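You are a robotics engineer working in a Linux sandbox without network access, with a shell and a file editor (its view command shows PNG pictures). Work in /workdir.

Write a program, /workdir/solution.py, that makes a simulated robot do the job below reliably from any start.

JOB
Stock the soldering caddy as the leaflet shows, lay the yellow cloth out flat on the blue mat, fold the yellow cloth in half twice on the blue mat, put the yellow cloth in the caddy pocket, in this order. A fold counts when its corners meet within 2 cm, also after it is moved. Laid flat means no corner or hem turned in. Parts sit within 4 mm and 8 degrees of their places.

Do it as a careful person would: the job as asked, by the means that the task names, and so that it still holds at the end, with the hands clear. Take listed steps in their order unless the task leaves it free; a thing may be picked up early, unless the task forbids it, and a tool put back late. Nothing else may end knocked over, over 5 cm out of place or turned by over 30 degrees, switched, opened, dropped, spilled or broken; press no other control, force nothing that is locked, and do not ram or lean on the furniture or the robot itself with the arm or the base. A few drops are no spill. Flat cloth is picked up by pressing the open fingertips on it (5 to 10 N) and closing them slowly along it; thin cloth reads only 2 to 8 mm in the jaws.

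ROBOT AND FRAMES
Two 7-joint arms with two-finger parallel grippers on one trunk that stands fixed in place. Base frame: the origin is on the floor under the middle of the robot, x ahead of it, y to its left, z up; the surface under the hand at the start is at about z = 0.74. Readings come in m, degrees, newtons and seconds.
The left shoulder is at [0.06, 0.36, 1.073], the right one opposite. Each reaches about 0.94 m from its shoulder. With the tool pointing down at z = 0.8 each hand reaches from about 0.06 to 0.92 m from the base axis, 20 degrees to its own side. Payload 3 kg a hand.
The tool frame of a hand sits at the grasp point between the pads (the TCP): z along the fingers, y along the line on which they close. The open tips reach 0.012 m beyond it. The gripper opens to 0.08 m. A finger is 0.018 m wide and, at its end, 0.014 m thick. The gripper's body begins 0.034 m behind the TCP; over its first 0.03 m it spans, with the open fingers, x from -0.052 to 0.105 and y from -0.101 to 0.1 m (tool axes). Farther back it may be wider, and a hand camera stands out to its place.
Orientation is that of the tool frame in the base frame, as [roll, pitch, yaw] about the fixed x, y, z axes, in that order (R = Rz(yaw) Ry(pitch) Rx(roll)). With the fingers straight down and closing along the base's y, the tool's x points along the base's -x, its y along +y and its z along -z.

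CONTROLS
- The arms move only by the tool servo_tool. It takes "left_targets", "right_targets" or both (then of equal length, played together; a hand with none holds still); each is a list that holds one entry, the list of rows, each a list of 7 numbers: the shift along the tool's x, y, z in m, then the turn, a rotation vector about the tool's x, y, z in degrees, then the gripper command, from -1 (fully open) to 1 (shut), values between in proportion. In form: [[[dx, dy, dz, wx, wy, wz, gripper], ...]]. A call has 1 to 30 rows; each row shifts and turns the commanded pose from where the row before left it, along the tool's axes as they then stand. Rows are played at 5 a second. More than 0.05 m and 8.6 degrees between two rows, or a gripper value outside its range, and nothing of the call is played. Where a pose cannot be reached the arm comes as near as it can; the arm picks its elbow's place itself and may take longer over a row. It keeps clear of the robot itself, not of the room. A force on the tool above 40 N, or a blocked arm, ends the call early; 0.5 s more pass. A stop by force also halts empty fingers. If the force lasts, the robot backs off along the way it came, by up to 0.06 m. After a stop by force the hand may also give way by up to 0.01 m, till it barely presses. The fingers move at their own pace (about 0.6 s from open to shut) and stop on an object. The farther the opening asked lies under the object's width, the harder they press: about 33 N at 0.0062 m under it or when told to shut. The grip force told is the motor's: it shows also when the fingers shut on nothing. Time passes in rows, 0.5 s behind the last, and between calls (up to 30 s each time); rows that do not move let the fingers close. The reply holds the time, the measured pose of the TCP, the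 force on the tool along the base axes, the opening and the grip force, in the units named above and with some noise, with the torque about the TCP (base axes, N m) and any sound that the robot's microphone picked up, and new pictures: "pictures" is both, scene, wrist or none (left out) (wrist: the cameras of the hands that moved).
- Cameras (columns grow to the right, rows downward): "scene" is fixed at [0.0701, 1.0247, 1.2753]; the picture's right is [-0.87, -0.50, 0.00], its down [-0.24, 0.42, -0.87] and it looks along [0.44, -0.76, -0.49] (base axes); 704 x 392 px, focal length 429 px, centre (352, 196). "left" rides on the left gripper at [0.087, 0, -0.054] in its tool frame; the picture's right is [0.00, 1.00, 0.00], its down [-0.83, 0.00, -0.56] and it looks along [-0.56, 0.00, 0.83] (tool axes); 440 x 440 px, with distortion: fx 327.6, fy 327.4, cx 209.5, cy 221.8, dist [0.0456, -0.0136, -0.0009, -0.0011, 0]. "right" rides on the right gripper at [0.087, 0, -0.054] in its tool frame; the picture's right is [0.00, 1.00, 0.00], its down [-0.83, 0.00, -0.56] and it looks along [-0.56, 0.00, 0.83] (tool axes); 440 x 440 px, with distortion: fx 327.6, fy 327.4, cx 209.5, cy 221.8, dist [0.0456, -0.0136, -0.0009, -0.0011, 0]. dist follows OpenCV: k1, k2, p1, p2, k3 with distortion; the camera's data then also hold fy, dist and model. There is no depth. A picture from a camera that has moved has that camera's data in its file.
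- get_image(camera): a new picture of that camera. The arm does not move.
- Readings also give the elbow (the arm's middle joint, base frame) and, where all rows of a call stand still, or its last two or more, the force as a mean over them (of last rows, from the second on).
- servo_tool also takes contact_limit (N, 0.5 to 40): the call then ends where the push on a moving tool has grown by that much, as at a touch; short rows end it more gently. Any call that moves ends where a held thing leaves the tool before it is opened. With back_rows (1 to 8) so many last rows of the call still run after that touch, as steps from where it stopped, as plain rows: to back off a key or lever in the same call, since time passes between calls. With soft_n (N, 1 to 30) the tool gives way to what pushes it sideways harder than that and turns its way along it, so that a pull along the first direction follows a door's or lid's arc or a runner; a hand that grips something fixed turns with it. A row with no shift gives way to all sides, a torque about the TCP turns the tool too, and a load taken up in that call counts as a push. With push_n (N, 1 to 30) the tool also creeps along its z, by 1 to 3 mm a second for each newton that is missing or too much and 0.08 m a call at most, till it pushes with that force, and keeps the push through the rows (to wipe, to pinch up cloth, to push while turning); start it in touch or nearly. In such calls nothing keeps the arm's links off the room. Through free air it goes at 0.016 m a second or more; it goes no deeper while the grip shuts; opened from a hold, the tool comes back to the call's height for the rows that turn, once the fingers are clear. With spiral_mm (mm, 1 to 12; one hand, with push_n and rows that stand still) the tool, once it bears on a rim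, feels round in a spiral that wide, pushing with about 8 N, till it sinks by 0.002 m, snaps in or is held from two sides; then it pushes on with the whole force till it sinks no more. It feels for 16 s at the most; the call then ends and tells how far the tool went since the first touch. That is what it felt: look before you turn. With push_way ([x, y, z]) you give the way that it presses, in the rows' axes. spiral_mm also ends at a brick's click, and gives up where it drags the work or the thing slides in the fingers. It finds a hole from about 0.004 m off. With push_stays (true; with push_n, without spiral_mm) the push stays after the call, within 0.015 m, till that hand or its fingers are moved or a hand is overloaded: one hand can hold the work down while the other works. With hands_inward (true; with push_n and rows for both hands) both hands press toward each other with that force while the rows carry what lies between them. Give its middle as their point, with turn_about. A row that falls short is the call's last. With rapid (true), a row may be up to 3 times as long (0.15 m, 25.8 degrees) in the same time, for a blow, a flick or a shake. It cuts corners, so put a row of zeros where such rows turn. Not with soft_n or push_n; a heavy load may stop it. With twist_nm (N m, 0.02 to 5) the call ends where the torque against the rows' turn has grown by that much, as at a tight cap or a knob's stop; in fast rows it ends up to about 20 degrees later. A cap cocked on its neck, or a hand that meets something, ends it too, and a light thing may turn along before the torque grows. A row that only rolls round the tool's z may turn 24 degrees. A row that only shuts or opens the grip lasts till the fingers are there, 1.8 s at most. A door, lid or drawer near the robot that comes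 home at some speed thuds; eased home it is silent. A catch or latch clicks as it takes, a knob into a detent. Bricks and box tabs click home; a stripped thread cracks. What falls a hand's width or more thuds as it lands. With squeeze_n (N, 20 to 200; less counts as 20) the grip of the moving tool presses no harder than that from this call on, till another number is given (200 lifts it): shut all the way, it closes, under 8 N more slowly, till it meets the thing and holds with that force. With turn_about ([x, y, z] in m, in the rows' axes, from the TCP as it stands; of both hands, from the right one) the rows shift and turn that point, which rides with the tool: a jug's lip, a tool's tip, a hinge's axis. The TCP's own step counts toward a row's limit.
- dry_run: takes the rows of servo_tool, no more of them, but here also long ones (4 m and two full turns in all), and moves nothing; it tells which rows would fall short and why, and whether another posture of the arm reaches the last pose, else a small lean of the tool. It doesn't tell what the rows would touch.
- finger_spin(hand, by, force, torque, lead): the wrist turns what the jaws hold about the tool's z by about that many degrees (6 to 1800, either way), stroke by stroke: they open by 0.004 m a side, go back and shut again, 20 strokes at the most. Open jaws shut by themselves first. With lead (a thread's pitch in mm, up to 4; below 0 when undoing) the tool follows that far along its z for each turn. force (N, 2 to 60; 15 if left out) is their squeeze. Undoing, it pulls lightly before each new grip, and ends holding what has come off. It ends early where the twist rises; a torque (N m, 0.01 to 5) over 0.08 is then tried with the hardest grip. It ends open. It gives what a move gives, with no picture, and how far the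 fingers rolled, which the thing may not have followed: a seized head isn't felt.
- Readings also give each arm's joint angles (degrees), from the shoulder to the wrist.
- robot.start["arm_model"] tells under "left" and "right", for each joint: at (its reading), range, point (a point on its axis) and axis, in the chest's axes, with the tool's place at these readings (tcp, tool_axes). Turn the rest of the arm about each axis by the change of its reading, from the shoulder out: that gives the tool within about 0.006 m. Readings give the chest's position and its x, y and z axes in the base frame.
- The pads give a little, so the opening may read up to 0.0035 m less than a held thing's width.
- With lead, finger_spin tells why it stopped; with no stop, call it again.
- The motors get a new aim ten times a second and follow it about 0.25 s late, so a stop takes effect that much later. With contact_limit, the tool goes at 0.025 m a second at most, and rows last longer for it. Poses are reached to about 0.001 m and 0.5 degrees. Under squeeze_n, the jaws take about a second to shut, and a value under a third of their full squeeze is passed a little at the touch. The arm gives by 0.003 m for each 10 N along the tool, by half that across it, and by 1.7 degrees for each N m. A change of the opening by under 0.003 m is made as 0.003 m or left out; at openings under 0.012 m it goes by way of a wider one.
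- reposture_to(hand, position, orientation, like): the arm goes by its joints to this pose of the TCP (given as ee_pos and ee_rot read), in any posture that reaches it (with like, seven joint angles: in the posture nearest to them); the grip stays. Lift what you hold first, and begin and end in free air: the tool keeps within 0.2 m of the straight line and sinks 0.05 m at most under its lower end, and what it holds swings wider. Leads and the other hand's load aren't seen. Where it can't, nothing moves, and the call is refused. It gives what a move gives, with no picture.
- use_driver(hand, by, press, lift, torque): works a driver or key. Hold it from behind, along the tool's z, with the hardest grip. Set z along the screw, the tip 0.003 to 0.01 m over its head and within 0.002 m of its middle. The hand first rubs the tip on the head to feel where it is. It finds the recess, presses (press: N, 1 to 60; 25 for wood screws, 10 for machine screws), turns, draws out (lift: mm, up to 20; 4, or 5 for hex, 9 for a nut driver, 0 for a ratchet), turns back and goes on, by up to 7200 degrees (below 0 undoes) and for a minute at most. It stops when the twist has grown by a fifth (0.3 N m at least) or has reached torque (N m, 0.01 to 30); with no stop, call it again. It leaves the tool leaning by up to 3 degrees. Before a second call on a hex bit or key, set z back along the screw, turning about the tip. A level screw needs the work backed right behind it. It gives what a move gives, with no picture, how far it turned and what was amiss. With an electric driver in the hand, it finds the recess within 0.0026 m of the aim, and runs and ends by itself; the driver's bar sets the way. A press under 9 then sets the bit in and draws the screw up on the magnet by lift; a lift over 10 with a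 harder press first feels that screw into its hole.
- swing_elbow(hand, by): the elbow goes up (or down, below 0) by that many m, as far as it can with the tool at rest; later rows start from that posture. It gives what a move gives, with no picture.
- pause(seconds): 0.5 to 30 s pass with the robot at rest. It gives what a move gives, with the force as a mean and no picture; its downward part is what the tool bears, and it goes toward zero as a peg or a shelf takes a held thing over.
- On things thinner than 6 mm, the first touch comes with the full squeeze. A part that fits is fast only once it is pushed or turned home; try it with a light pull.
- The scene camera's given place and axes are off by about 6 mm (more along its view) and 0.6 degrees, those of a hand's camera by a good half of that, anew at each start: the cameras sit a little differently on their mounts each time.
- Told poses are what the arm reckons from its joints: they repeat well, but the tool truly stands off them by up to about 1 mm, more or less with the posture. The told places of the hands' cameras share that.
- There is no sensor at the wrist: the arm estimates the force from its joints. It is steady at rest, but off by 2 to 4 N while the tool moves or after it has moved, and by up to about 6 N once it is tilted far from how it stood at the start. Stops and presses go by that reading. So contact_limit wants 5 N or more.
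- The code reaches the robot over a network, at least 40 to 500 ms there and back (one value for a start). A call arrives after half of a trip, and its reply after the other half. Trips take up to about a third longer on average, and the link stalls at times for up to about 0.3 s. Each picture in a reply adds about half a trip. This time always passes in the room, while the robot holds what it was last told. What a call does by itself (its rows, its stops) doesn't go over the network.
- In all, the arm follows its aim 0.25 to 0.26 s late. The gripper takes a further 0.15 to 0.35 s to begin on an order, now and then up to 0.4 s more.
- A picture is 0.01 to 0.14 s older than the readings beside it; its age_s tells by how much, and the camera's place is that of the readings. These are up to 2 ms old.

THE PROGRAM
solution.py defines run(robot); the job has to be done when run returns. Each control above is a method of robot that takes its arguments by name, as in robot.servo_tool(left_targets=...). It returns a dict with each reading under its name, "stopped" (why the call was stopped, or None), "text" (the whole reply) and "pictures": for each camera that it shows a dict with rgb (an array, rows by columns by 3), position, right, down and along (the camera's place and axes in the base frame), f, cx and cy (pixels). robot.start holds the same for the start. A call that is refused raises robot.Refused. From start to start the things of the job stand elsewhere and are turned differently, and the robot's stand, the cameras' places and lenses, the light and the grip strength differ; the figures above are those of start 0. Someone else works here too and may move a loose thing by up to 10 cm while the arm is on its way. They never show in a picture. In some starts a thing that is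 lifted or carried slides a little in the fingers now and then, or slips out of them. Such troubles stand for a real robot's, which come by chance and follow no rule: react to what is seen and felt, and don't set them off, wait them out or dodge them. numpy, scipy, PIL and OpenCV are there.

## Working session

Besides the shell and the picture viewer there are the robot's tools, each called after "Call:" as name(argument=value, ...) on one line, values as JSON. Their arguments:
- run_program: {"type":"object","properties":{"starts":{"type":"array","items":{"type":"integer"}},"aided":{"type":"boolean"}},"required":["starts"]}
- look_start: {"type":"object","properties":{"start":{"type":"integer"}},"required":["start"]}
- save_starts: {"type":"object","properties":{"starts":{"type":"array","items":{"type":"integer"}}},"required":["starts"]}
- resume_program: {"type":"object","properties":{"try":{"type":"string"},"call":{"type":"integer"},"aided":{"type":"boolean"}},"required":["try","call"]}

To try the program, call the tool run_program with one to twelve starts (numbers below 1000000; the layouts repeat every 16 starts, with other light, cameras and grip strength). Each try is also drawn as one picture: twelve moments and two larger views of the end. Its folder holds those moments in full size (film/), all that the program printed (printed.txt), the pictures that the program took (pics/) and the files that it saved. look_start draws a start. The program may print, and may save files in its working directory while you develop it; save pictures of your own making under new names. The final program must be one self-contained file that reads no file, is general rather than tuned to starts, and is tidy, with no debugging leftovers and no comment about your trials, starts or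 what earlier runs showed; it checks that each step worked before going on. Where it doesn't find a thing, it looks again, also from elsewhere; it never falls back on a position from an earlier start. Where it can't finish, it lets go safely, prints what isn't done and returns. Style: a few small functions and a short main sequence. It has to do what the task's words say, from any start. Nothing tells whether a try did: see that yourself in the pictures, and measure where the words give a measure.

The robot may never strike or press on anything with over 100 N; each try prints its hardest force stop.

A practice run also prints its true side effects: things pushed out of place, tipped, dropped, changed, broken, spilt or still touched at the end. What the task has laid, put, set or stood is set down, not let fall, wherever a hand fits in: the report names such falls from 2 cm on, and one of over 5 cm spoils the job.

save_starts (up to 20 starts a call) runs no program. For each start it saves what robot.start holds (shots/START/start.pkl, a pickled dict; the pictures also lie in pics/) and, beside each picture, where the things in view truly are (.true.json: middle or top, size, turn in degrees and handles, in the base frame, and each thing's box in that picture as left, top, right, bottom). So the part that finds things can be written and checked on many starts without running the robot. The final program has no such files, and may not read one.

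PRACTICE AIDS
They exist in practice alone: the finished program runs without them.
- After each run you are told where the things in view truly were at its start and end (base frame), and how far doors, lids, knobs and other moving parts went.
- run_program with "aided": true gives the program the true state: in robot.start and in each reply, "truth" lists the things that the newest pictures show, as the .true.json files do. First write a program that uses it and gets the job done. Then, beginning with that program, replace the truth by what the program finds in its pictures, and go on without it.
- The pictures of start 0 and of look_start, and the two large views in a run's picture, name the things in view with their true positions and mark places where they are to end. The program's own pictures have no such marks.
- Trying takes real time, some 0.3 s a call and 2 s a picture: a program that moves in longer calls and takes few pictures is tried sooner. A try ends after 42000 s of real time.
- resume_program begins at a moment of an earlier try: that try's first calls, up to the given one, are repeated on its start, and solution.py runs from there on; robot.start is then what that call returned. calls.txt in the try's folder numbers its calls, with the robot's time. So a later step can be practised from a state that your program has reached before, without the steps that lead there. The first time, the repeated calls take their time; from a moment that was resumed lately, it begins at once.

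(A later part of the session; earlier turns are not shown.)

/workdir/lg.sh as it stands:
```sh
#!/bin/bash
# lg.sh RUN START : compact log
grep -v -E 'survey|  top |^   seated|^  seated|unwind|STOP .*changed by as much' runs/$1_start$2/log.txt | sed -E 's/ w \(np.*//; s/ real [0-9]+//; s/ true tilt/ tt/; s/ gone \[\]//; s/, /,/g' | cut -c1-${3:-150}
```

```bash
cd /workdir && ./lg.sh 044 735 130 | sed -n '1,/END stock/p' | head -150
```

```text
  caddy 0.714
caddy [0.4357,0.2052,0.772] 0.1017 [-0.002,0.0019,-0.0033,-0.0082,0.0043,-0.0009]
right mount [-0.0008,-0.004,0.0032,-0.0014,0.0005,0.002] 0.1146
  SHORT 67.5 {'right': [0.003,0.0,0.004,-0.3,0.199,0.101]}
SETUP 735 ([0.4357,0.2052,0.772],[-0.002,0.0019,-0.0033,-0.0082,0.0043,-0.0009],[-0.0008,-0.004,0.0032,-0.0014,0.0005,0.002])
== swab box t 71.0
   swab box again 0.96 moved [0.1 0.3 0. ] at [0.301,0.476,0.752] tilt 90 err [0.9,-0.3,0.0] tt 90
  plan swab box 3.39 28 152 pick [0.28,0.495,0.758,-37.181,-40.528,137.466] 0.0558 put [0.415,0.626,0.807,-35.0,0.0,-90.0] 0.1019 
   swab box again 0.98 moved [-0.5  0.2  0. ] at [0.3,0.476,0.752] tilt 90 err [0.4,-0.1,0.0] tt 90
  gripped 0.0420 t 89.2 | l [0.2791,0.4957,0.7582] F [-2.4,1.6,0.8] w 0.0413
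  STOP 90.8 stopped in row 4 (left hand): the held thing left the tool; the commanded pose is now the measured one
  in hand 0.09 foot [-1.1,1.1,1.0] turn [0.0,0.1,-0.1] w 0.0265
   swab box held at [0.301,0.475,0.91] tilt 90 err [16.9,-18.1,158.3] tt 90
  SHORT 93.6 {'left': [-0.105,0.166,-0.107,-20.258,-35.905,54.425]}
== swab box t 110.2
   swab box again 0.95 moved [0.3 0.4 0. ] at [0.284,0.493,0.752] tilt 90 err [-0.1,-0.3,0.0] tt 90
  plan swab box 3.47 34 213 pick [0.262,0.512,0.758,-36.36,-41.267,138.617] 0.0790 put [0.415,0.626,0.807,-35.0,0.0,-90.0] 0.1023 
   swab box again 0.98 moved [-0.4  0.   0. ] at [0.284,0.493,0.752] tilt 90 err [-0.4,-0.3,0.0] tt 90
  gripped 0.0420 t 139.7 | l [0.2616,0.5123,0.7584] F [-2.5,2.4,0.1] w 0.0413
  in hand 0.69 foot [-0.0,-0.5,-1.0] turn [0.1,2.2,-0.3] w 0.0413
   swab box held at [0.415,0.621,0.829] tilt 0 err [0.4,0.9,0.9] tt 0
  down 0.0038 t 153.1 | l [0.4145,0.6263,0.8078] F [-1.7,2.0,0.0] w 0.0413
== swab box t 156.5
  plan swab box 5.24 136 184 pick [0.415,0.62,0.807,0.0,-0.0,90.0] 0.1267 put [0.514,0.174,0.821,0.0,-0.0,0.102] 0.0897 w [0.042,0
   swab box again 0.92 moved [-1.  -1.2  0. ] at [0.414,0.619,0.778] tilt 0 err [-0.0,0.0,0.0] tt 0
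  gripped 0.0420 t 171.9 | l [0.4141,0.619,0.8071] F [-2.5,1.9,-0.4] w 0.0413
  SHORT 176.6 {'left': [-0.001,-0.0,-0.003,0.4,-0.099,-0.001]}
  in hand 0.59 foot [1.8,-0.7,-0.8] turn [0.4,0.4,-0.2] w 0.0413
   swab box held at [0.513,0.174,0.842] tilt 0 err [0.1,0.9,-0.7] tt 1
  hole [-0.1,-0.3,0.0]
  down 0.0017 t 184.8 | l [0.5138,0.1741,0.8207] F [-0.5,1.0,1.9] w 0.0413
== cleaner bottle t 188.1
   cleaner bottle again 0.50 moved [-0.  -0.1  0. ] at [0.528,0.49,0.76] tilt 90 err [0.4,-0.5,-0.0] tt 90
  plan cleaner bottle 4.25 240 210 pick [0.528,0.509,0.76,-29.971,-1.326,-87.466] 0.0656 put [0.415,0.62,0.806,60.0,-0.014,-90.013
   cleaner bottle again 0.54 moved [0.2 0.3 0. ] at [0.529,0.49,0.76] tilt 90 err [0.5,-0.2,-0.0] tt 90
  gripped 0.0400 t 203.5 | l [0.5281,0.5092,0.76] F [-1.2,1.1,1.2] w 0.0382
  in hand 0.02 foot [0.4,1.7,-1.2] turn [0.0,-0.2,0.0] w 0.0382
   cleaner bottle held at [0.416,0.619,0.836] tilt 0 err [0.5,-1.3,0.1] tt 0
  down 0.0028 t 212.2 | l [0.4152,0.6202,0.8053] F [-1.2,0.4,0.8] w 0.0382
== cleaner bottle t 215.7
  plan cleaner bottle 5.33 471 210 pick [0.415,0.62,0.806,0.0,-0.0,-105.0] 0.1396 put [0.514,0.236,0.82,0.0,-0.0,-104.898] 0.0254 
   cleaner bottle again 0.61 moved [0.5 1.1 0. ] at [0.415,0.621,0.786] tilt 0 err [0.5,0.3,0.0] tt 0
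  gripped 0.0400 t 228.6 | l [0.4153,0.6219,0.805] F [-1.8,0.9,1.0] w 0.039
  STOP 230.4 stopped in row 5 (left hand): the held thing left the tool; the commanded pose is now the measured one
  in hand 0.00 foot [0.0,0.0,0.0] turn [0.0,0.0,0.0] w 0.024
   cleaner bottle held at [0.435,0.543,0.916] tilt 0 err [-13.9,-135.1,155.8] tt 90
== cleaner bottle t 239.7
   cleaner bottle again 0.29 moved [  0.5 -11.5   0.3] at [0.679,0.205,0.754] tilt 92 err [227.9,-471.7,-6.0] tt 90
== flux bottle t 256.8
  plan flux bottle 5.08 87 201 pick [0.614,0.294,0.793,0.0,0.0,0.0] 0.0248 put [0.555,0.62,0.793,-0.0,-0.0,0.0] 0.0324 w [0.028,0.
   flux bottle again 0.65 moved [-0.3  0.6  0. ] at [0.614,0.294,0.78] tilt 0 err [0.8,0.3,0.5] tt 0
  gripped 0.0280 t 270.1 | l [0.6142,0.2943,0.7932] F [0.2,1.1,2.2] w 0.0272
  in hand 0.65 foot [0.9,0.1,-0.9] turn [0.1,-0.6,-0.0] w 0.0272
   flux bottle held at [0.554,0.62,0.83] tilt 0 err [1.4,0.6,0.4] tt 0
  down 0.0032 t 277.5 | l [0.5545,0.6206,0.7932] F [-1.9,-0.1,-0.8] w 0.0272
== cleaner bottle t 281.0
   cleaner bottle again 0.28 moved [ 0.4 -6.5  0. ] at [0.679,0.199,0.754] tilt 92 err [228.3,-478.2,-6.0] tt 90
== solder tube t 285.3
  plan solder tube 5.34 756 214 pick [0.47,0.32,0.819,-0.0,-0.0,-90.0] 0.1130 put [0.555,0.52,0.809,0.0,-0.0,-90.0] 0.0798 w [0.02
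   solder tube again 0.47 moved [-0.1  0.   0. ] at [0.469,0.32,0.789] tilt 0 err [0.4,-0.1,0.0] tt 0
  gripped 0.0200 t 299.4 | l [0.4688,0.3195,0.8186] F [-1.1,1.5,-0.8] w 0.02
  in hand 0.90 foot [0.6,0.2,-0.0] turn [0.0,-1.1,0.0] w 0.02
   solder tube held at [0.556,0.522,0.829] tilt 0 err [-0.1,-0.2,0.0] tt 0
  down 0.0023 t 308.1 | l [0.5553,0.5201,0.8083] F [-2.3,0.9,0.9] w 0.02
== cleaner bottle t 311.6
   cleaner bottle again 0.29 moved [ 0.2 -9.4  0. ] at [0.68,0.189,0.754] tilt 92 err [228.5,-487.6,-6.0] tt 90
== paste jar t 315.1
  plan paste jar 5.34 473 209 pick [0.463,0.368,0.785,0.0,-0.0,0.0] 0.0250 put [0.455,0.62,0.775,0.0,0.0,0.0] 0.0504 w [0.034,0.04
   paste jar again 0.87 moved [0.1 0.3 0. ] at [0.463,0.368,0.772] tilt 0 err [0.8,0.2,0.0] tt 0
  gripped 0.0340 t 328.9 | l [0.4634,0.3682,0.785] F [-2.7,1.3,0.2] w 0.034
  in hand 0.64 foot [1.5,0.2,-1.6] turn [0.0,-0.2,0.0] w 0.034
   paste jar held at [0.454,0.62,0.813] tilt 0 err [1.4,0.4,0.6] tt 0
  down 0.0027 t 338.3 | l [0.4546,0.6212,0.7747] F [-3.1,0.1,-1.7] w 0.034
== cleaner bottle t 342.0
   cleaner bottle again 0.29 moved [ 1.2 -8.9  0. ] at [0.681,0.18,0.754] tilt 92 err [243.7,-502.6,-6.0] tt 90
== tinner pot t 346.3
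  plan tinner pot 5.34 460 205 pick [0.406,0.386,0.776,0.0,-0.0,0.0] 0.0430 put [0.475,0.52,0.766,0.0,-0.0,0.0] 0.0120 w [0.045,0.
   tinner pot again 0.60 moved [ 1.2  0.2 -1.4] at [0.407,0.386,0.766] tilt 7 err [2.0,0.0,-0.9] tt 0
  gripped 0.0450 t 360.7 | l [0.4061,0.3865,0.7737] F [-1.1,1.7,0.3] w 0.045
  in hand 0.53 foot [-1.9,0.5,1.4] turn [-0.0,7.8,0.0] w 0.045
   tinner pot held at [0.475,0.521,0.809] tilt 8 err [2.4,0.6,-1.2] tt 7
  down 0.0022 t 370.4 | l [0.474,0.5204,0.7638] F [-1.1,1.1,2.5] w 0.045
== cleaner bottle t 374.0
   cleaner bottle again 0.29 moved [  0.7 -10.1   0. ] at [0.681,0.17,0.754] tilt 92 err [244.4,-512.7,-6.0] tt 90
== braid box t 380.5
  plan braid box 4.96 104 205 pick [0.342,0.32,0.793,-0.134,14.999,0.512] 0.1223 put [0.355,0.62,0.783,0.0,15.0,-0.0] 0.0757 w [0.
   braid box again 0.77 moved [-0.6  0.3  0. ] at [0.342,0.32,0.776] tilt 0 err [0.7,-0.0,0.0] tt 0
  gripped 0.0480 t 393.3 | l [0.3421,0.3197,0.7936] F [-3.3,-0.2,0.6] w 0.0473
  in hand 0.83 foot [0.7,0.6,-2.4] turn [-0.0,0.4,-0.0] w 0.0473
   braid box held at [0.355,0.62,0.816] tilt 0 err [0.8,-0.3,0.7] tt 0
  down 0.0034 t 402.4 | l [0.3553,0.6203,0.7834] F [0.4,1.5,-0.4] w 0.0473
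== cleaner bottle t 405.9
   cleaner bottle again 0.30 moved [  0.9 -12.5   0. ] at [0.682,0.158,0.754] tilt 92 err [245.4,-525.1,-6.0] tt 90
== mask bottle t 410.7
  SHORT 418.9 {'left': [0.078,-0.03,0.0,0.101,0.173,-0.2]}
  SHORT 419.7 {'left': [0.078,-0.029,0.0,0.101,0.173,-0.2]}
  SHORT 420.5 {'left': [0.077,-0.028,0.001,0.129,0.619,-0.199]}
   mask bottle again 0.77 moved [0.5 0.2 0. ] at [0.252,0.348,0.752] tilt 90 err [0.1,-0.2,-0.0] tt 90
  plan mask bottle 4.22 21 102 pick [0.252,0.348,0.759,-0.042,30.0,0.081] 0.0410 put [0.335,0.48,0.759,-26.002,14.963,60.081] 0.03
   mask bottle again 0.93 moved [-0. -0.  0.] at [0.252,0.348,0.752] tilt 90 err [0.1,-0.3,-0.0] tt 90
  gripped 0.0240 t 438.8 | l [0.2521,0.3482,0.7586] F [-3.1,1.5,0.1] w 0.023
  in hand 0.79 foot [0.7,0.4,-1.9] turn [-0.1,1.8,0.2] w 0.023
   mask bottle held at [0.335,0.48,0.802] tilt 90 err [0.2,0.3,-0.5] tt 90
  down 0.0026 t 448.8 | l [0.3353,0.4801,0.7585] F [-2.5,0.5,2.3] w 0.023
== cleaner bottle t 452.5
   cleaner bottle again 0.29 moved [ 0.5 -8.9  0. ] at [0.683,0.149,0.754] tilt 92 err [245.9,-534.1,-6.0] tt 90
== cleaner bottle t 475.2
   cleaner bottle again 0.33 moved [ 0.8 -1.1  0. ] at [0.417,0.263,0.77] tilt 90 err [-20.3,-420.1,10.0] tt 90
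  plan cleaner bottle 3.53 28 193 pick [0.397,0.263,0.782,-14.599,15.221,-2.19] 0.0030 put [0.398,0.471,0.772,-20.253,5.883,27.81]
   cleaner bottle again 0.16 moved [-0.9  2.9  0. ] at [0.416,0.266,0.77] tilt 90 err [-21.2,-417.2,10.0] tt 90
== cleaner bottle t 517.3
   cleaner bottle again 0.34 moved [-0.1 -0.5 -0.1] at [0.67,0.338,0.752] tilt 90 err [232.7,-344.9,-7.7] tt 90
== cleaner bottle t 547.8
   cleaner bottle again 0.28 moved [-0.1 -5.1  0.5] at [0.678,0.215,0.754] tilt 91 err [240.7,-468.4,-5.7] tt 90
== cleaner bottle t 577.8
   cleaner bottle again 0.31 moved [ 0.2 -0.8  0. ] at [0.417,0.263,0.77] tilt 90 err [-20.5,-420.2,10.0] tt 90
  plan cleaner bottle 3.53 28 187 pick [0.397,0.263,0.782,-14.584,15.236,-2.245] 0.0030 put [0.398,0.471,0.772,-20.248,5.902,27.75
   cleaner bottle again 0.17 moved [-0.7  3.2 -0. ] at [0.416,0.266,0.77] tilt 90 err [-21.1,-417.0,10.0] tt 90
== cleaner bottle t 616.2
   cleaner bottle again 0.19 moved [  6.6 -10.4   0. ] at [0.448,0.693,0.749] tilt 98 err [10.7,10.5,-11.1] tt 90
== cleaner bottle t 645.5
   cleaner bottle again 0.30 moved [ 0.4 -4.4  0. ] at [0.678,0.217,0.755] tilt 90 err [240.7,-466.0,-5.2] tt 90
== cleaner bottle t 673.7
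   cleaner bottle again 0.32 moved [ 0.9 -1.   0. ] at [0.416,0.263,0.77] tilt 90 err [-20.6,-420.0,10.0] tt 90
  plan cleaner bottle 3.53 28 203 pick [0.397,0.263,0.782,-14.518,15.298,-2.491] 0.0030 put [0.398,0.471,0.772,-20.222,5.989,27.50
   cleaner bottle again 0.16 moved [-1.   2.9  0. ] at [0.415,0.266,0.77] tilt 90 err [-21.6,-417.2,10.0] tt 90
== cleaner bottle t 709.3
   cleaner bottle again 0.35 moved [-0.1  0.3  0. ] at [0.468,0.261,0.76] tilt 90 err [30.8,-422.0,-0.0] tt 90
== cleaner bottle t 737.1
   cleaner bottle again 0.28 moved [ 0.1  0.2 -0.2] at [0.678,0.223,0.754] tilt 91 err [240.6,-459.8,-5.9] tt 90
== cleaner bottle t 766.4
   cleaner bottle again 0.35 moved [0.3 0.4 0. ] at [0.467,0.261,0.76] tilt 90 err [29.8,-422.1,-0.0] tt 90
== cleaner bottle t 804.7
   cleaner bottle again 0.33 moved [ 0.  -0.5  0.1] at [0.67,0.338,0.752] tilt 90 err [232.6,-344.7,-7.7] tt 90
== cleaner bottle t 835.1
   cleaner bottle again 0.29 moved [ 0.6 -4.8  0. ] at [0.678,0.215,0.754] tilt 90 err [241.3,-468.0,-5.7] tt 90
== cleaner bottle t 866.9
   cleaner bottle again 0.27 moved [ 0.1  0.6 -0. ] at [0.425,0.158,0.76] tilt 90 err [-12.1,-524.8,-0.0] tt 90
== cleaner bottle t 902.4
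   cleaner bottle again 0.36 moved [-0.   0.3  0. ] at [0.467,0.261,0.76] tilt 90 err [30.3,-422.1,-0.0] tt 90
== cleaner bottle t 929.4
   cleaner bottle again 0.29 moved [ 0.8 -8.6 -0.3] at [0.678,0.213,0.754] tilt 90 err [241.4,-470.2,-6.2] tt 90
== cleaner bottle t 957.1
   cleaner bottle again 0.36 moved [0.4 0.6 0. ] at [0.467,0.261,0.76] tilt 90 err [29.9,-422.1,-0.0] tt 90
== cleaner bottle t 991.7
   cleaner bottle again 0.36 moved [-0.1  0.4  0. ] at [0.468,0.261,0.76] tilt 90 err [30.6,-422.0,-0.0] tt 90
== cleaner bottle t 1022.8
   cleaner bottle again 0.29 moved [ 0.4 -9.   0.3] at [0.678,0.213,0.754] tilt 91 err [241.3,-470.2,-6.2] tt 90
END stock t 1065.2 | l [0.5077,0.3907,1.0686] F [-2.7,-0.3,1.2] w 0.08 | r [0.4194,-0.6606,1.0999] F [-0.5,1.2,-1.7] w 0.08
```

```bash
cd /workdir && cat src/d_stock.py
```

```text
# ---------------------------------------------------------------- stocking: looking

MOUNT = np.array([0.004, 0.004, 0.004, 0.007, 0.007, 0.007])
RIGHT_REST = np.array([0.42, -0.66, 1.1]), tool(0)


def look_around(rig, caddy, yaws):
    """Pictures of the board and the mat round it from several sides."""
    rig.lift(["left"], CRUISE)
    middle, views = placed(np.array([0, 0.16, 0]), caddy)[:2], []
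    for yaw in sorted(yaws, reverse=bool(split("left", *rig.pose("left"))[5] > -50)):
        rig.go({"left": [(*camera_at(above(middle - toward(yaw) * 0.15, 0.4), yaw, 13), 0.08)]})
        rig.unwind("left")
        views.append(rig.view("left"))
    return views


def set_right_camera(rig, parts, caddy):
    """Sets the right camera's mount right by the caddy's holes."""
    rig.travel("left", above(caddy[0][:2] + [0, 0.3], 0.28), tool(-60))
    views = []
    for offset, height, yaw in (((-0.02, -0.2), 0.36, 80), ((0, -0.12), 0.18, 100), ((-0.12, -0.1), 0.28, 30)):
        rig.travel("right", *in_reach("right", above(caddy[0][:2] + offset, height), tool(yaw)))
        views.append(rig.view("right"))
    rig.mount["right"] = fit_caddy(views, parts, caddy, np.zeros(6), np.r_[0.0005, 0.0005, 0.0002, 0, 0, 0.002, MOUNT], (14, 8, 4, 2, 2))[1]
    log("right mount", rig.mount["right"], np.concatenate(fit_caddy.last[1]).std())  #DEV
    rig.travel("right", *RIGHT_REST)


def meet_bench(rig):
    """Finds the caddy, uses its holes to set the cameras' mounts right, and finds the parts."""
    parts = leaflet_parts()
    rig.lift(HANDS, 0.3)
    rig.travel("right", *RIGHT_REST)
    for place in ((0.4, 0.25, 1.17), (0.4, 0.05, 1.17), (0.4, 0.5, 1.17), (0.48, 0.25, 1.12), (0.3, 0.25, 1.2)):
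        rig.go({"left": [(*camera_at(np.array(place), 0, 18), 0.08)]})
        views = [rig.view("left")]
        caddy = find_caddy(views[0], parts)
        if caddy:
            break
    else:
        raise Unfinished("the caddy was not found")
    for yaw in SIDES[0]:
        rig.go({"left": [(above(caddy[0], 0.17), tool(yaw))]})
        views.append(rig.view("left"))
    views += look_around(rig, caddy, SIDES[0])
    caddy, rig.mount["left"] = fit_caddy(views[1:], parts, caddy, np.zeros(6), np.r_[0.01, 0.01, 0.0002, 0, 0, 0.05, MOUNT], (14, 8, 4, 2, 2))
    log("caddy", caddy[0], heading(caddy[1][:, 0]), rig.mount["left"])  #DEV
    views[0].aim(rig.mount["left"])
    bench = Bench(caddy, parts, views[-3:])
    survey(bench, [bench.note(view) for view in views][-3:])
    set_right_camera(rig, parts, caddy)
    return bench


def shows(view, part, others):
    """The share of the part's upper body that has its colour in a picture; nan if it can't be seen there."""
    spots = np.array([(x, y, part.shoulder - z) for x in (-0.004, 0.004) for y in (-0.004, 0.004) for z in (0.002, 0.008)])
    return np.mean(sample(likeness(view, part, others), view.pixels(placed(spots, part.pose)), np.nan))


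def survey(bench, views):
    """Checks the seated parts and finds the others."""
    for part in bench.parts:
        if part.seated:  #DEV
            q, sup = refine(views, [likeness(v, part, bench.parts) for v in views], part, part.pose, ANY_WAY, (6, 4, 3, 2))  #DEV
            log("  seated", part.name, np.array([shows(view, part, bench.parts) for view in views]).round(1), "%.2f" % sup, ((q[0] - part.pose[0]) * 1000).round(1), "%.1f" % angle_between(q[1], part.pose[1]))  #DEV
        part.seated = part.seated and sum(shows(view, part, bench.parts) < 0.4 for view in views) < 2
        part.pose, part.views = part.pose if part.seated else None, views
    loose = [part for part in bench.parts if not part.seated]
    for part in loose:
        locate(views, part, bench.parts, bench.caddy)
    for part in (part for part in loose if part.pose):
        likes = [likeness(view, part, bench.parts) for view in views]
        find_top(views if part.is_box else [], likes, part)
        part.pose, support = settle(views, likes, part, part.pose)
        part.seated = norm(part.pose[0] - bench.seat(part, 0)[0]) < 0.005 and part.tilt() < 8
        tell(part, "survey %.2f" % support)  #DEV


def look_again(rig, bench, part):
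    """Takes a close look at a part; tells whether it and its neighbours are still about where they were."""
    views, before = [bench.note(rig.view("left")), *part.views], part.pose
    likes = [likeness(view, part, bench.parts) for view in views]
    part.pose, support = refine(views[:1], likes, part, before, ON_THE_LEVEL, (10, 5, 3, 2))
    if part.views and norm(part.pose[0] - before[0]) < 0.004:
        part.pose = settle(views, likes, part, part.pose)[0]
    gone = [other for other in bench.parts if other.pose and not other.seated and norm(other.pose[0] - other.missed_at) > 0.005
            and shows(views[0], other, bench.parts) < 0.2]
    for other in gone:
        other.missed_at = other.pose[0]
    tell(part, "again %.2f moved %s gone %s" % (support, np.round((part.pose[0] - before[0]) * 1000, 1), [o.name for o in gone]))  #DEV
    find_top(views[:1], likes, part)
    return not gone and (support > 0.2 or np.isnan(shows(views[0], part, bench.parts)))


# ---------------------------------------------------------------- stocking: planning

SIDES = (70, -50, -170), (40, -30, -120), (10, -80, -160)
SLACK, TIGHT = 0.012, 0.005
CRUISE = 0.195


def ease(terrain, pose, opening):
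    """How comfortably the left hand comes down to a pose; below 0 it can't."""
    (p, R), high = pose, (above(pose[0], CRUISE), pose[1])
    reach = min(reach_left("left", *pose), reach_left("left", *high)) if R[2, 2] < -0.47 else -1
    folded = norm((p - 0.21 * R[:, 2] - SHOULDER["left"])[:2]) < 0.4
    room = terrain.room_for_hand(pose, opening) if reach > -0.052 * folded else 0
    if room < 0.0005 or not terrain.bench.under_shelf(high):
        return -9
    wrist = min(150 - abs(split("left", p, R)[5] - easy_yaw("left", p - 0.21 * R[:, 2])), 2 * (wrist_bend("left", *high) - 20))
    return -9 if wrist < 0 else 1 + 150 * min(room, 0.007) + 8 * min(reach, 0.03) + min(wrist, 50) / 200 - np.arccos(min(-R[2, 2], 1)) / 1.6


def grips_on(part, pose):
    """The tool poses that hold a part, each with the width held and a worth; a short one that lies may be held by its ends."""
    p, R = pose
    if not part.is_box and R[2, 2] < 0.999:
        R = R @ turn(UP, heading(R[2]))
    depths = {min(depth, part.shoulder) for depth in (0.001, 0.009, 0.018, 0.03)}
    pitches = {side * pitch for side in (1, -1) for pitch in (0, 15, 30, 35, 40, 45, 60, 75, 90, 105, 120)}
    for spin, pitch, depth in itertools.product(range(0, 360, 90 if part.is_box else 15), pitches, depths):
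        q, S = compose((p, R), (UP * (part.shoulder - depth), tool(spin, pitch)))
        width = part.size[0 if spin % 180 else 1]
        if S[2, 2] < -0.47 and abs(S[2, 1]) < 0.3:
            lowest = p[2] - part.depth(R) + 0.004 + tip_depth(S, width + SLACK)
            for rise in (0, 0.0045)[:1 + (q[2] < lowest)]:
                yield (np.r_[q[:2], max(q[2], lowest + rise)], S), width, 0.3 * (depth > 0.005) - 5 * depth - abs(S[2, 1]) - 100 * rise
    for side, pitch in itertools.product((90, -90), (0, 20, -20)):
        if abs(R[2, 2]) < 0.3 and part.size[2] < 0.066:
            S = tool(heading(R[:, 2]) + side, pitch)
            yield (p + UP * max(0.004 + tip_depth(S, part.size[2] + SLACK) - part.depth(R), 0), S), part.size[2], -1


def picks(bench, part, others):
    """The grips that the hand can get to between other solids, the best first: worth, tool pose, width held and opening."""
    found, terrain = [], Terrain(bench, others + [0.88 * solid + 0.12 * part.pose[0] for solid in part.at()])
    for pose, width, worth in grips_on(part, part.pose):
        for slack, loss in ((SLACK, 0), (TIGHT, 0.6)):
            comfort = ease(terrain, pose, width + slack)
            if comfort > 0:
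                found.append((worth + comfort - loss, pose, width, width + slack))
                break
    return sorted(found, key=lambda pick: -pick[0])


def boxed_in(bench, part):
    """Whether a part would be much harder to get at once those before it are seated."""
    earlier = bench.parts[:bench.parts.index(part)]
    seated = [solid for other in earlier for solid in other.at(bench.seat(other, 90))]
    now, then = (max([0] + [pick[0] for pick in picks(bench, part, others)])
                 for others in (bench.solids([part]), bench.solids(earlier + [part]) + seated))
    return then < min(1.6, now - 0.3)


def free_spots(bench, terrain, to_stay=False):
    """Two places on the mat beside the board with room round them; what is to stay there keeps off the handiest one."""
    spots = placed(np.mgrid[-0.1:0.13:0.02, 0.275:0.43:0.02, -0.018:-0.017].reshape(3, -1).T, bench.caddy)
    radii = norm(spots[:, :2] - SHOULDER["left"][:2])
    worths = np.minimum(terrain.room(spots), 0.07 if to_stay else 0.11) - 0.2 * abs(radii - (0.62 if to_stay else 0.44))
    best = spots[np.argmax(worths)]
    return [best, spots[np.argmax(worths - (norm(spots - best) < 0.07))]]


def can_be_raised(terrain, part, pose, uprights):
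    """Whether a part that lies in this pose could be stood up in one go."""
    grips = ((hand, compose(inverse(pose), hand), width) for hand, width, _ in grips_on(part, pose))
    return any(grip[1][2, 2] < -0.47 and ease(terrain, hand, width + SLACK) > 1
               and any(ease(terrain, compose(goal, grip), width + TIGHT) > 1 for goal in uprights) for hand, grip, width in grips)


def goals_for(bench, terrain, part, seat):
    """Where to take a part next, as lists of poses, the best list first: into its hole, upright on the mat, or lying there."""
    if seat and part.tilt() < 6:
        yield [bench.seat(part, yaw) for yaw in ((90, 270) if part.is_box else range(0, 360, 15))]
    turns = [turn(UP, yaw) for yaw in range(0, 360, 30)]
    for to_stay in [True] * (not seat) + [False]:
        uprights = [(above(spot, part.size[2] / 2), R) for spot in free_spots(bench, terrain, to_stay) for R in turns]
        yield uprights
    lying = at_rest(part, part.pose)[1] if 45 < part.tilt() < 135 else turn([1, 0, 0], 90)
    poses = [(above(p, part.depth(lying)), R @ lying) for p, R in uprights]
    yield [(p, R) for p, R in poses if (norm(p - part.pose[0]) > 0.04 or angle_between(R, lying) > 45) and can_be_raised(terrain, part, (p, R), uprights)]


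def path_between(start, end):
    """Straight up, across at a safe height, and straight down."""
    return [(above(start[0], max(CRUISE, start[0][2] - MAT)), start[1]), (above(end[0], CRUISE), end[1]), end]


def plan_shift(rig, bench, part, seat):
    """The best grip (in the part's axes), the width held, the opening and the part's goal; None if there is no way."""
    choices, terrain = picks(bench, part, bench.solids([part])), Terrain(bench, bench.solids([part]))
    for goals in goals_for(bench, terrain, part, seat):
        plans = []
        for worth, pose, width, opening in choices:
            grip = compose(inverse(part.pose), pose)
            for goal in goals * (len(plans) < 200):
                end = compose(goal, grip)
                comfort = ease(terrain, end, width + TIGHT) - angle_between(pose[1], end[1]) / 900
                plans += [(worth + comfort, pose, end, (grip, width, opening, goal))] * bool(comfort > 0)
        plans.sort(key=lambda plan: -plan[0])
        for worth, pose, end, plan in [plans[i] for i in (0, 1, 3, 7, 15, 30, 60, 120) if i < len(plans)]:
            ways = {"left": path_between(rig.pose("left"), pose) + path_between(pose, end)}
            high = [row[:2] for row in rig.tracks(ways, 0.24)["left"][3:] if row[0][2] > MAT + CRUISE - 0.001]
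            if all(terrain.room_for_hand(row, 0.08) > 0.004 and bench.under_shelf(row) for row in high) and rig.can_reach(ways):
                log("  plan", part.name, "%.2f" % worth, len(choices), len(plans), "pick", split("left", *pose).round(3), "%.4f" % terrain.room_for_hand(pose, plan[2]), "put", split("left", *end).round(3), "%.4f" % terrain.room_for_hand(end, plan[1] + TIGHT), "w", np.array(plan[1:3]))  #DEV
                return plan


# ---------------------------------------------------------------- stocking: moving a part

def come_above(rig, pose, opening):
    ways = path_between(rig.pose("left"), pose)[:2]
    arrived = rig.go({"left": [ways[0], (*ways[1], opening)]})
    rig.unwind("left")
    return arrived


def feel_down(rig, pose, last, opening):
    """Goes down to a pose, the last stretch by touch; tells how far above it the hand ended."""
    stopped = rig.move({"left": [(*raised(pose, last), opening)]}, 0.12)
    for attempt in range(3):
        if not (stopped or rig.is_at("left", *pose, 0.0035)):
            stopped = rig.move({"left": [(*pose, opening)]}, 0.05, contact_limit=7)
    return rig.pose("left")[0][2] - pose[0][2]


def release(rig, opening):
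    """Opens the fingers a little and goes straight up."""
    pose = rig.pose("left")
    rig.play({"left": [(*pose, opening)] * 3})
    rig.move({"left": [raised(pose, 0.008), raised(pose, 0.03), (above(pose[0], CRUISE), None)]}, 0.15)


def holds(rig, width):
    return -0.005 < rig.width("left") - width < 0.002


def take(rig, part, grip, width, opening):
    """Grips the part; tells whether the hand holds it."""
    pose, top = compose(part.pose, grip), np.vstack(part.at())[:, 2].max()
    rig.go({"left": [(above(pose[0], CRUISE - 0.02), pose[1], opening)]})
    if feel_down(rig, pose, top + 0.025 - pose[0][2], opening) < 0.003:
        rig.play({"left": [(*pose, 0)]}, squeeze_n=20)
        say(rig, "  gripped %.4f" % width, ["left"])  #DEV
        if holds(rig, width):
            part.views = []
            return True
    release(rig, opening)


def in_hand(rig, bench, part, grip):
    """Looks at the held part, which may have slid; gives the picture and the grip as it now is."""
    view, hand = bench.note(rig.view("left")), rig.pose("left")
    part.pose = before = compose(hand, inverse(grip))
    freedom = np.array([0.002, 0.001, 0.006, 0.005, 0.06, 0.01])
    pose, support = refine([view], [likeness(view, part, bench.parts)], part, before, freedom, (16, 10, 5, 3, 2), hand[1])
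    slid = placed(-UP * part.size[2] / 2, pose) - placed(-UP * part.size[2] / 2, before)
    log("  in hand %.2f" % support, "foot", (slid * 1000).round(1), "turn", (np.degrees(Rotation.from_matrix(pose[1] @ before[1].T).as_rotvec()) @ hand[1]).round(1), "w", rig.width("left"))  #DEV
    if support > 0.25 and (norm(slid) > 0.0045 or angle_between(pose[1], before[1]) > 3.5):
        part.pose = pose
    tell(part, "held")  #DEV
    return view, compose(inverse(part.pose), hand)


def hover(rig, bench, part, grip, goal):
    """Brings the held part just over its goal and looks at it there; gives the picture and the grip."""
    end = compose(goal, grip)
    if come_above(rig, end, 0):
        rig.go({"left": [raised(end, 0.05)]}, 0.15)
    return in_hand(rig, bench, part, grip)


def insert(rig, bench, part, grip, width, goal):
    """Puts the held part into its hole, and failing that back on the mat; tells whether it is seated."""
    for attempt in range(3):
        view, grip = hover(rig, bench, part, grip, goal)
        if not holds(rig, width):
            return False
        seen = fit_caddy([view], bench.parts, bench.caddy, rig.mount["left"], np.r_[0.001, 0.001, np.zeros(10)], (4, 2, 2))[0]
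        log("  hole", ((seen[0] - bench.caddy[0]) * 1000).round(1))  #DEV
        end = compose((goal[0] + seen[0] - bench.caddy[0] - 0.002 * UP, goal[1]), grip)
        short = feel_down(rig, end, CADDY_TOP - HOLE_FLOOR + 0.008, 0)
        say(rig, "  down %.4f" % short, ["left"])  #DEV
        if 0.005 < short < 0.035:
            rig.play({"left": [(*rig.pose("left"), 0)] * 5}, push_n=8, spiral_mm=4, push_way=(-end[1][2]).tolist())
            short = rig.pose("left")[0][2] - end[0][2]
            say(rig, "  spiral %.4f" % short, ["left"])  #DEV
        if short < 0.015 and holds(rig, width):
            release(rig, width + TIGHT)
            part.pose, part.seated = goal, True
            return True
    spot = free_spots(bench, Terrain(bench, bench.solids([part])))[0]
    set_down(rig, bench, part, grip, width, (above(spot, part.size[2] / 2), goal[1]))
    return False


def set_down(rig, bench, part, grip, width, goal):
    """Sets the held part down on the mat; tells whether that went as planned."""
    end = compose(goal, hover(rig, bench, part, grip, goal)[1])
    if not holds(rig, width):
        return False
    short = feel_down(rig, raised(end, -0.003), 0.028, 0)
    say(rig, "  down %.4f" % short, ["left"])  #DEV
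    release(rig, width + SLACK)
    part.pose = goal
    return short < 0.009


def viewpoint(bench, part):
    """A pose from which the left camera has a close look at a part."""
    poses = [in_reach("left", above(part.pose[0][:2] - toward(-30) * back, CRUISE), tool(-30)) for back in (0.03, 0.07, 0.11, 0.2)]
    return next(filter(bench.under_shelf, poses), poses[-1])


def shift(rig, bench, part, seat):
    """Takes a part one step on toward its hole, or out of the way; tells whether all went as planned, None if there is no way."""
    if part.tilt() > 6 and part.views:
        come_above(rig, viewpoint(bench, part), 0.08)
        if not look_again(rig, bench, part):
            return False
    plan = plan_shift(rig, bench, part, seat)
    if not plan:
        return None
    (grip, width, opening, goal), before = plan, part.pose
    if not (come_above(rig, compose(before, grip), 0.08) and look_again(rig, bench, part)):
        return False
    if norm(part.pose[0] - before[0]) > 0.004 or angle_between(part.pose[1], before[1]) > 8:
        return True
    put = insert if norm(goal[0] - bench.seat(part, 0)[0]) < 0.001 else set_down
    return bool(take(rig, part, grip, width, opening) and put(rig, bench, part, grip, width, goal))


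def advance(rig, bench, aside):
    """Takes the next part of the leaflet a step on, after moving aside what is in its way or would be boxed in."""
    loose = [part for part in bench.parts if not part.seated]
    if not (loose and loose[0].pose):
        return False
    others = [part for part in loose[1:] if part.pose and part not in aside]
    early = [part for part in others if part.tilt() > 45 and boxed_in(bench, part)]
    for part in early + loose[:1] + sorted(others, key=lambda other: norm(other.pose[0] - loose[0].pose[0])):
        say(rig, "== %s" % part.name, [])  #DEV
        done = shift(rig, bench, part, part is loose[0])
        if done is not None:
            aside += [part] * (not part.views)
            return done


def stock(rig, bench):
    """Seats the parts in the leaflet's order, looking them all over whenever something is amiss and at the end."""
    sides, aside = itertools.cycle(SIDES), []
    for step in range(32):
        if not advance(rig, bench, aside):
            survey(bench, [bench.note(view) for view in look_around(rig, bench.caddy, next(sides))])
            if all(part.seated for part in bench.parts):
                return
    raise Unfinished("not in the caddy: " + ", ".join(part.name for part in bench.parts if not part.seated))
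```

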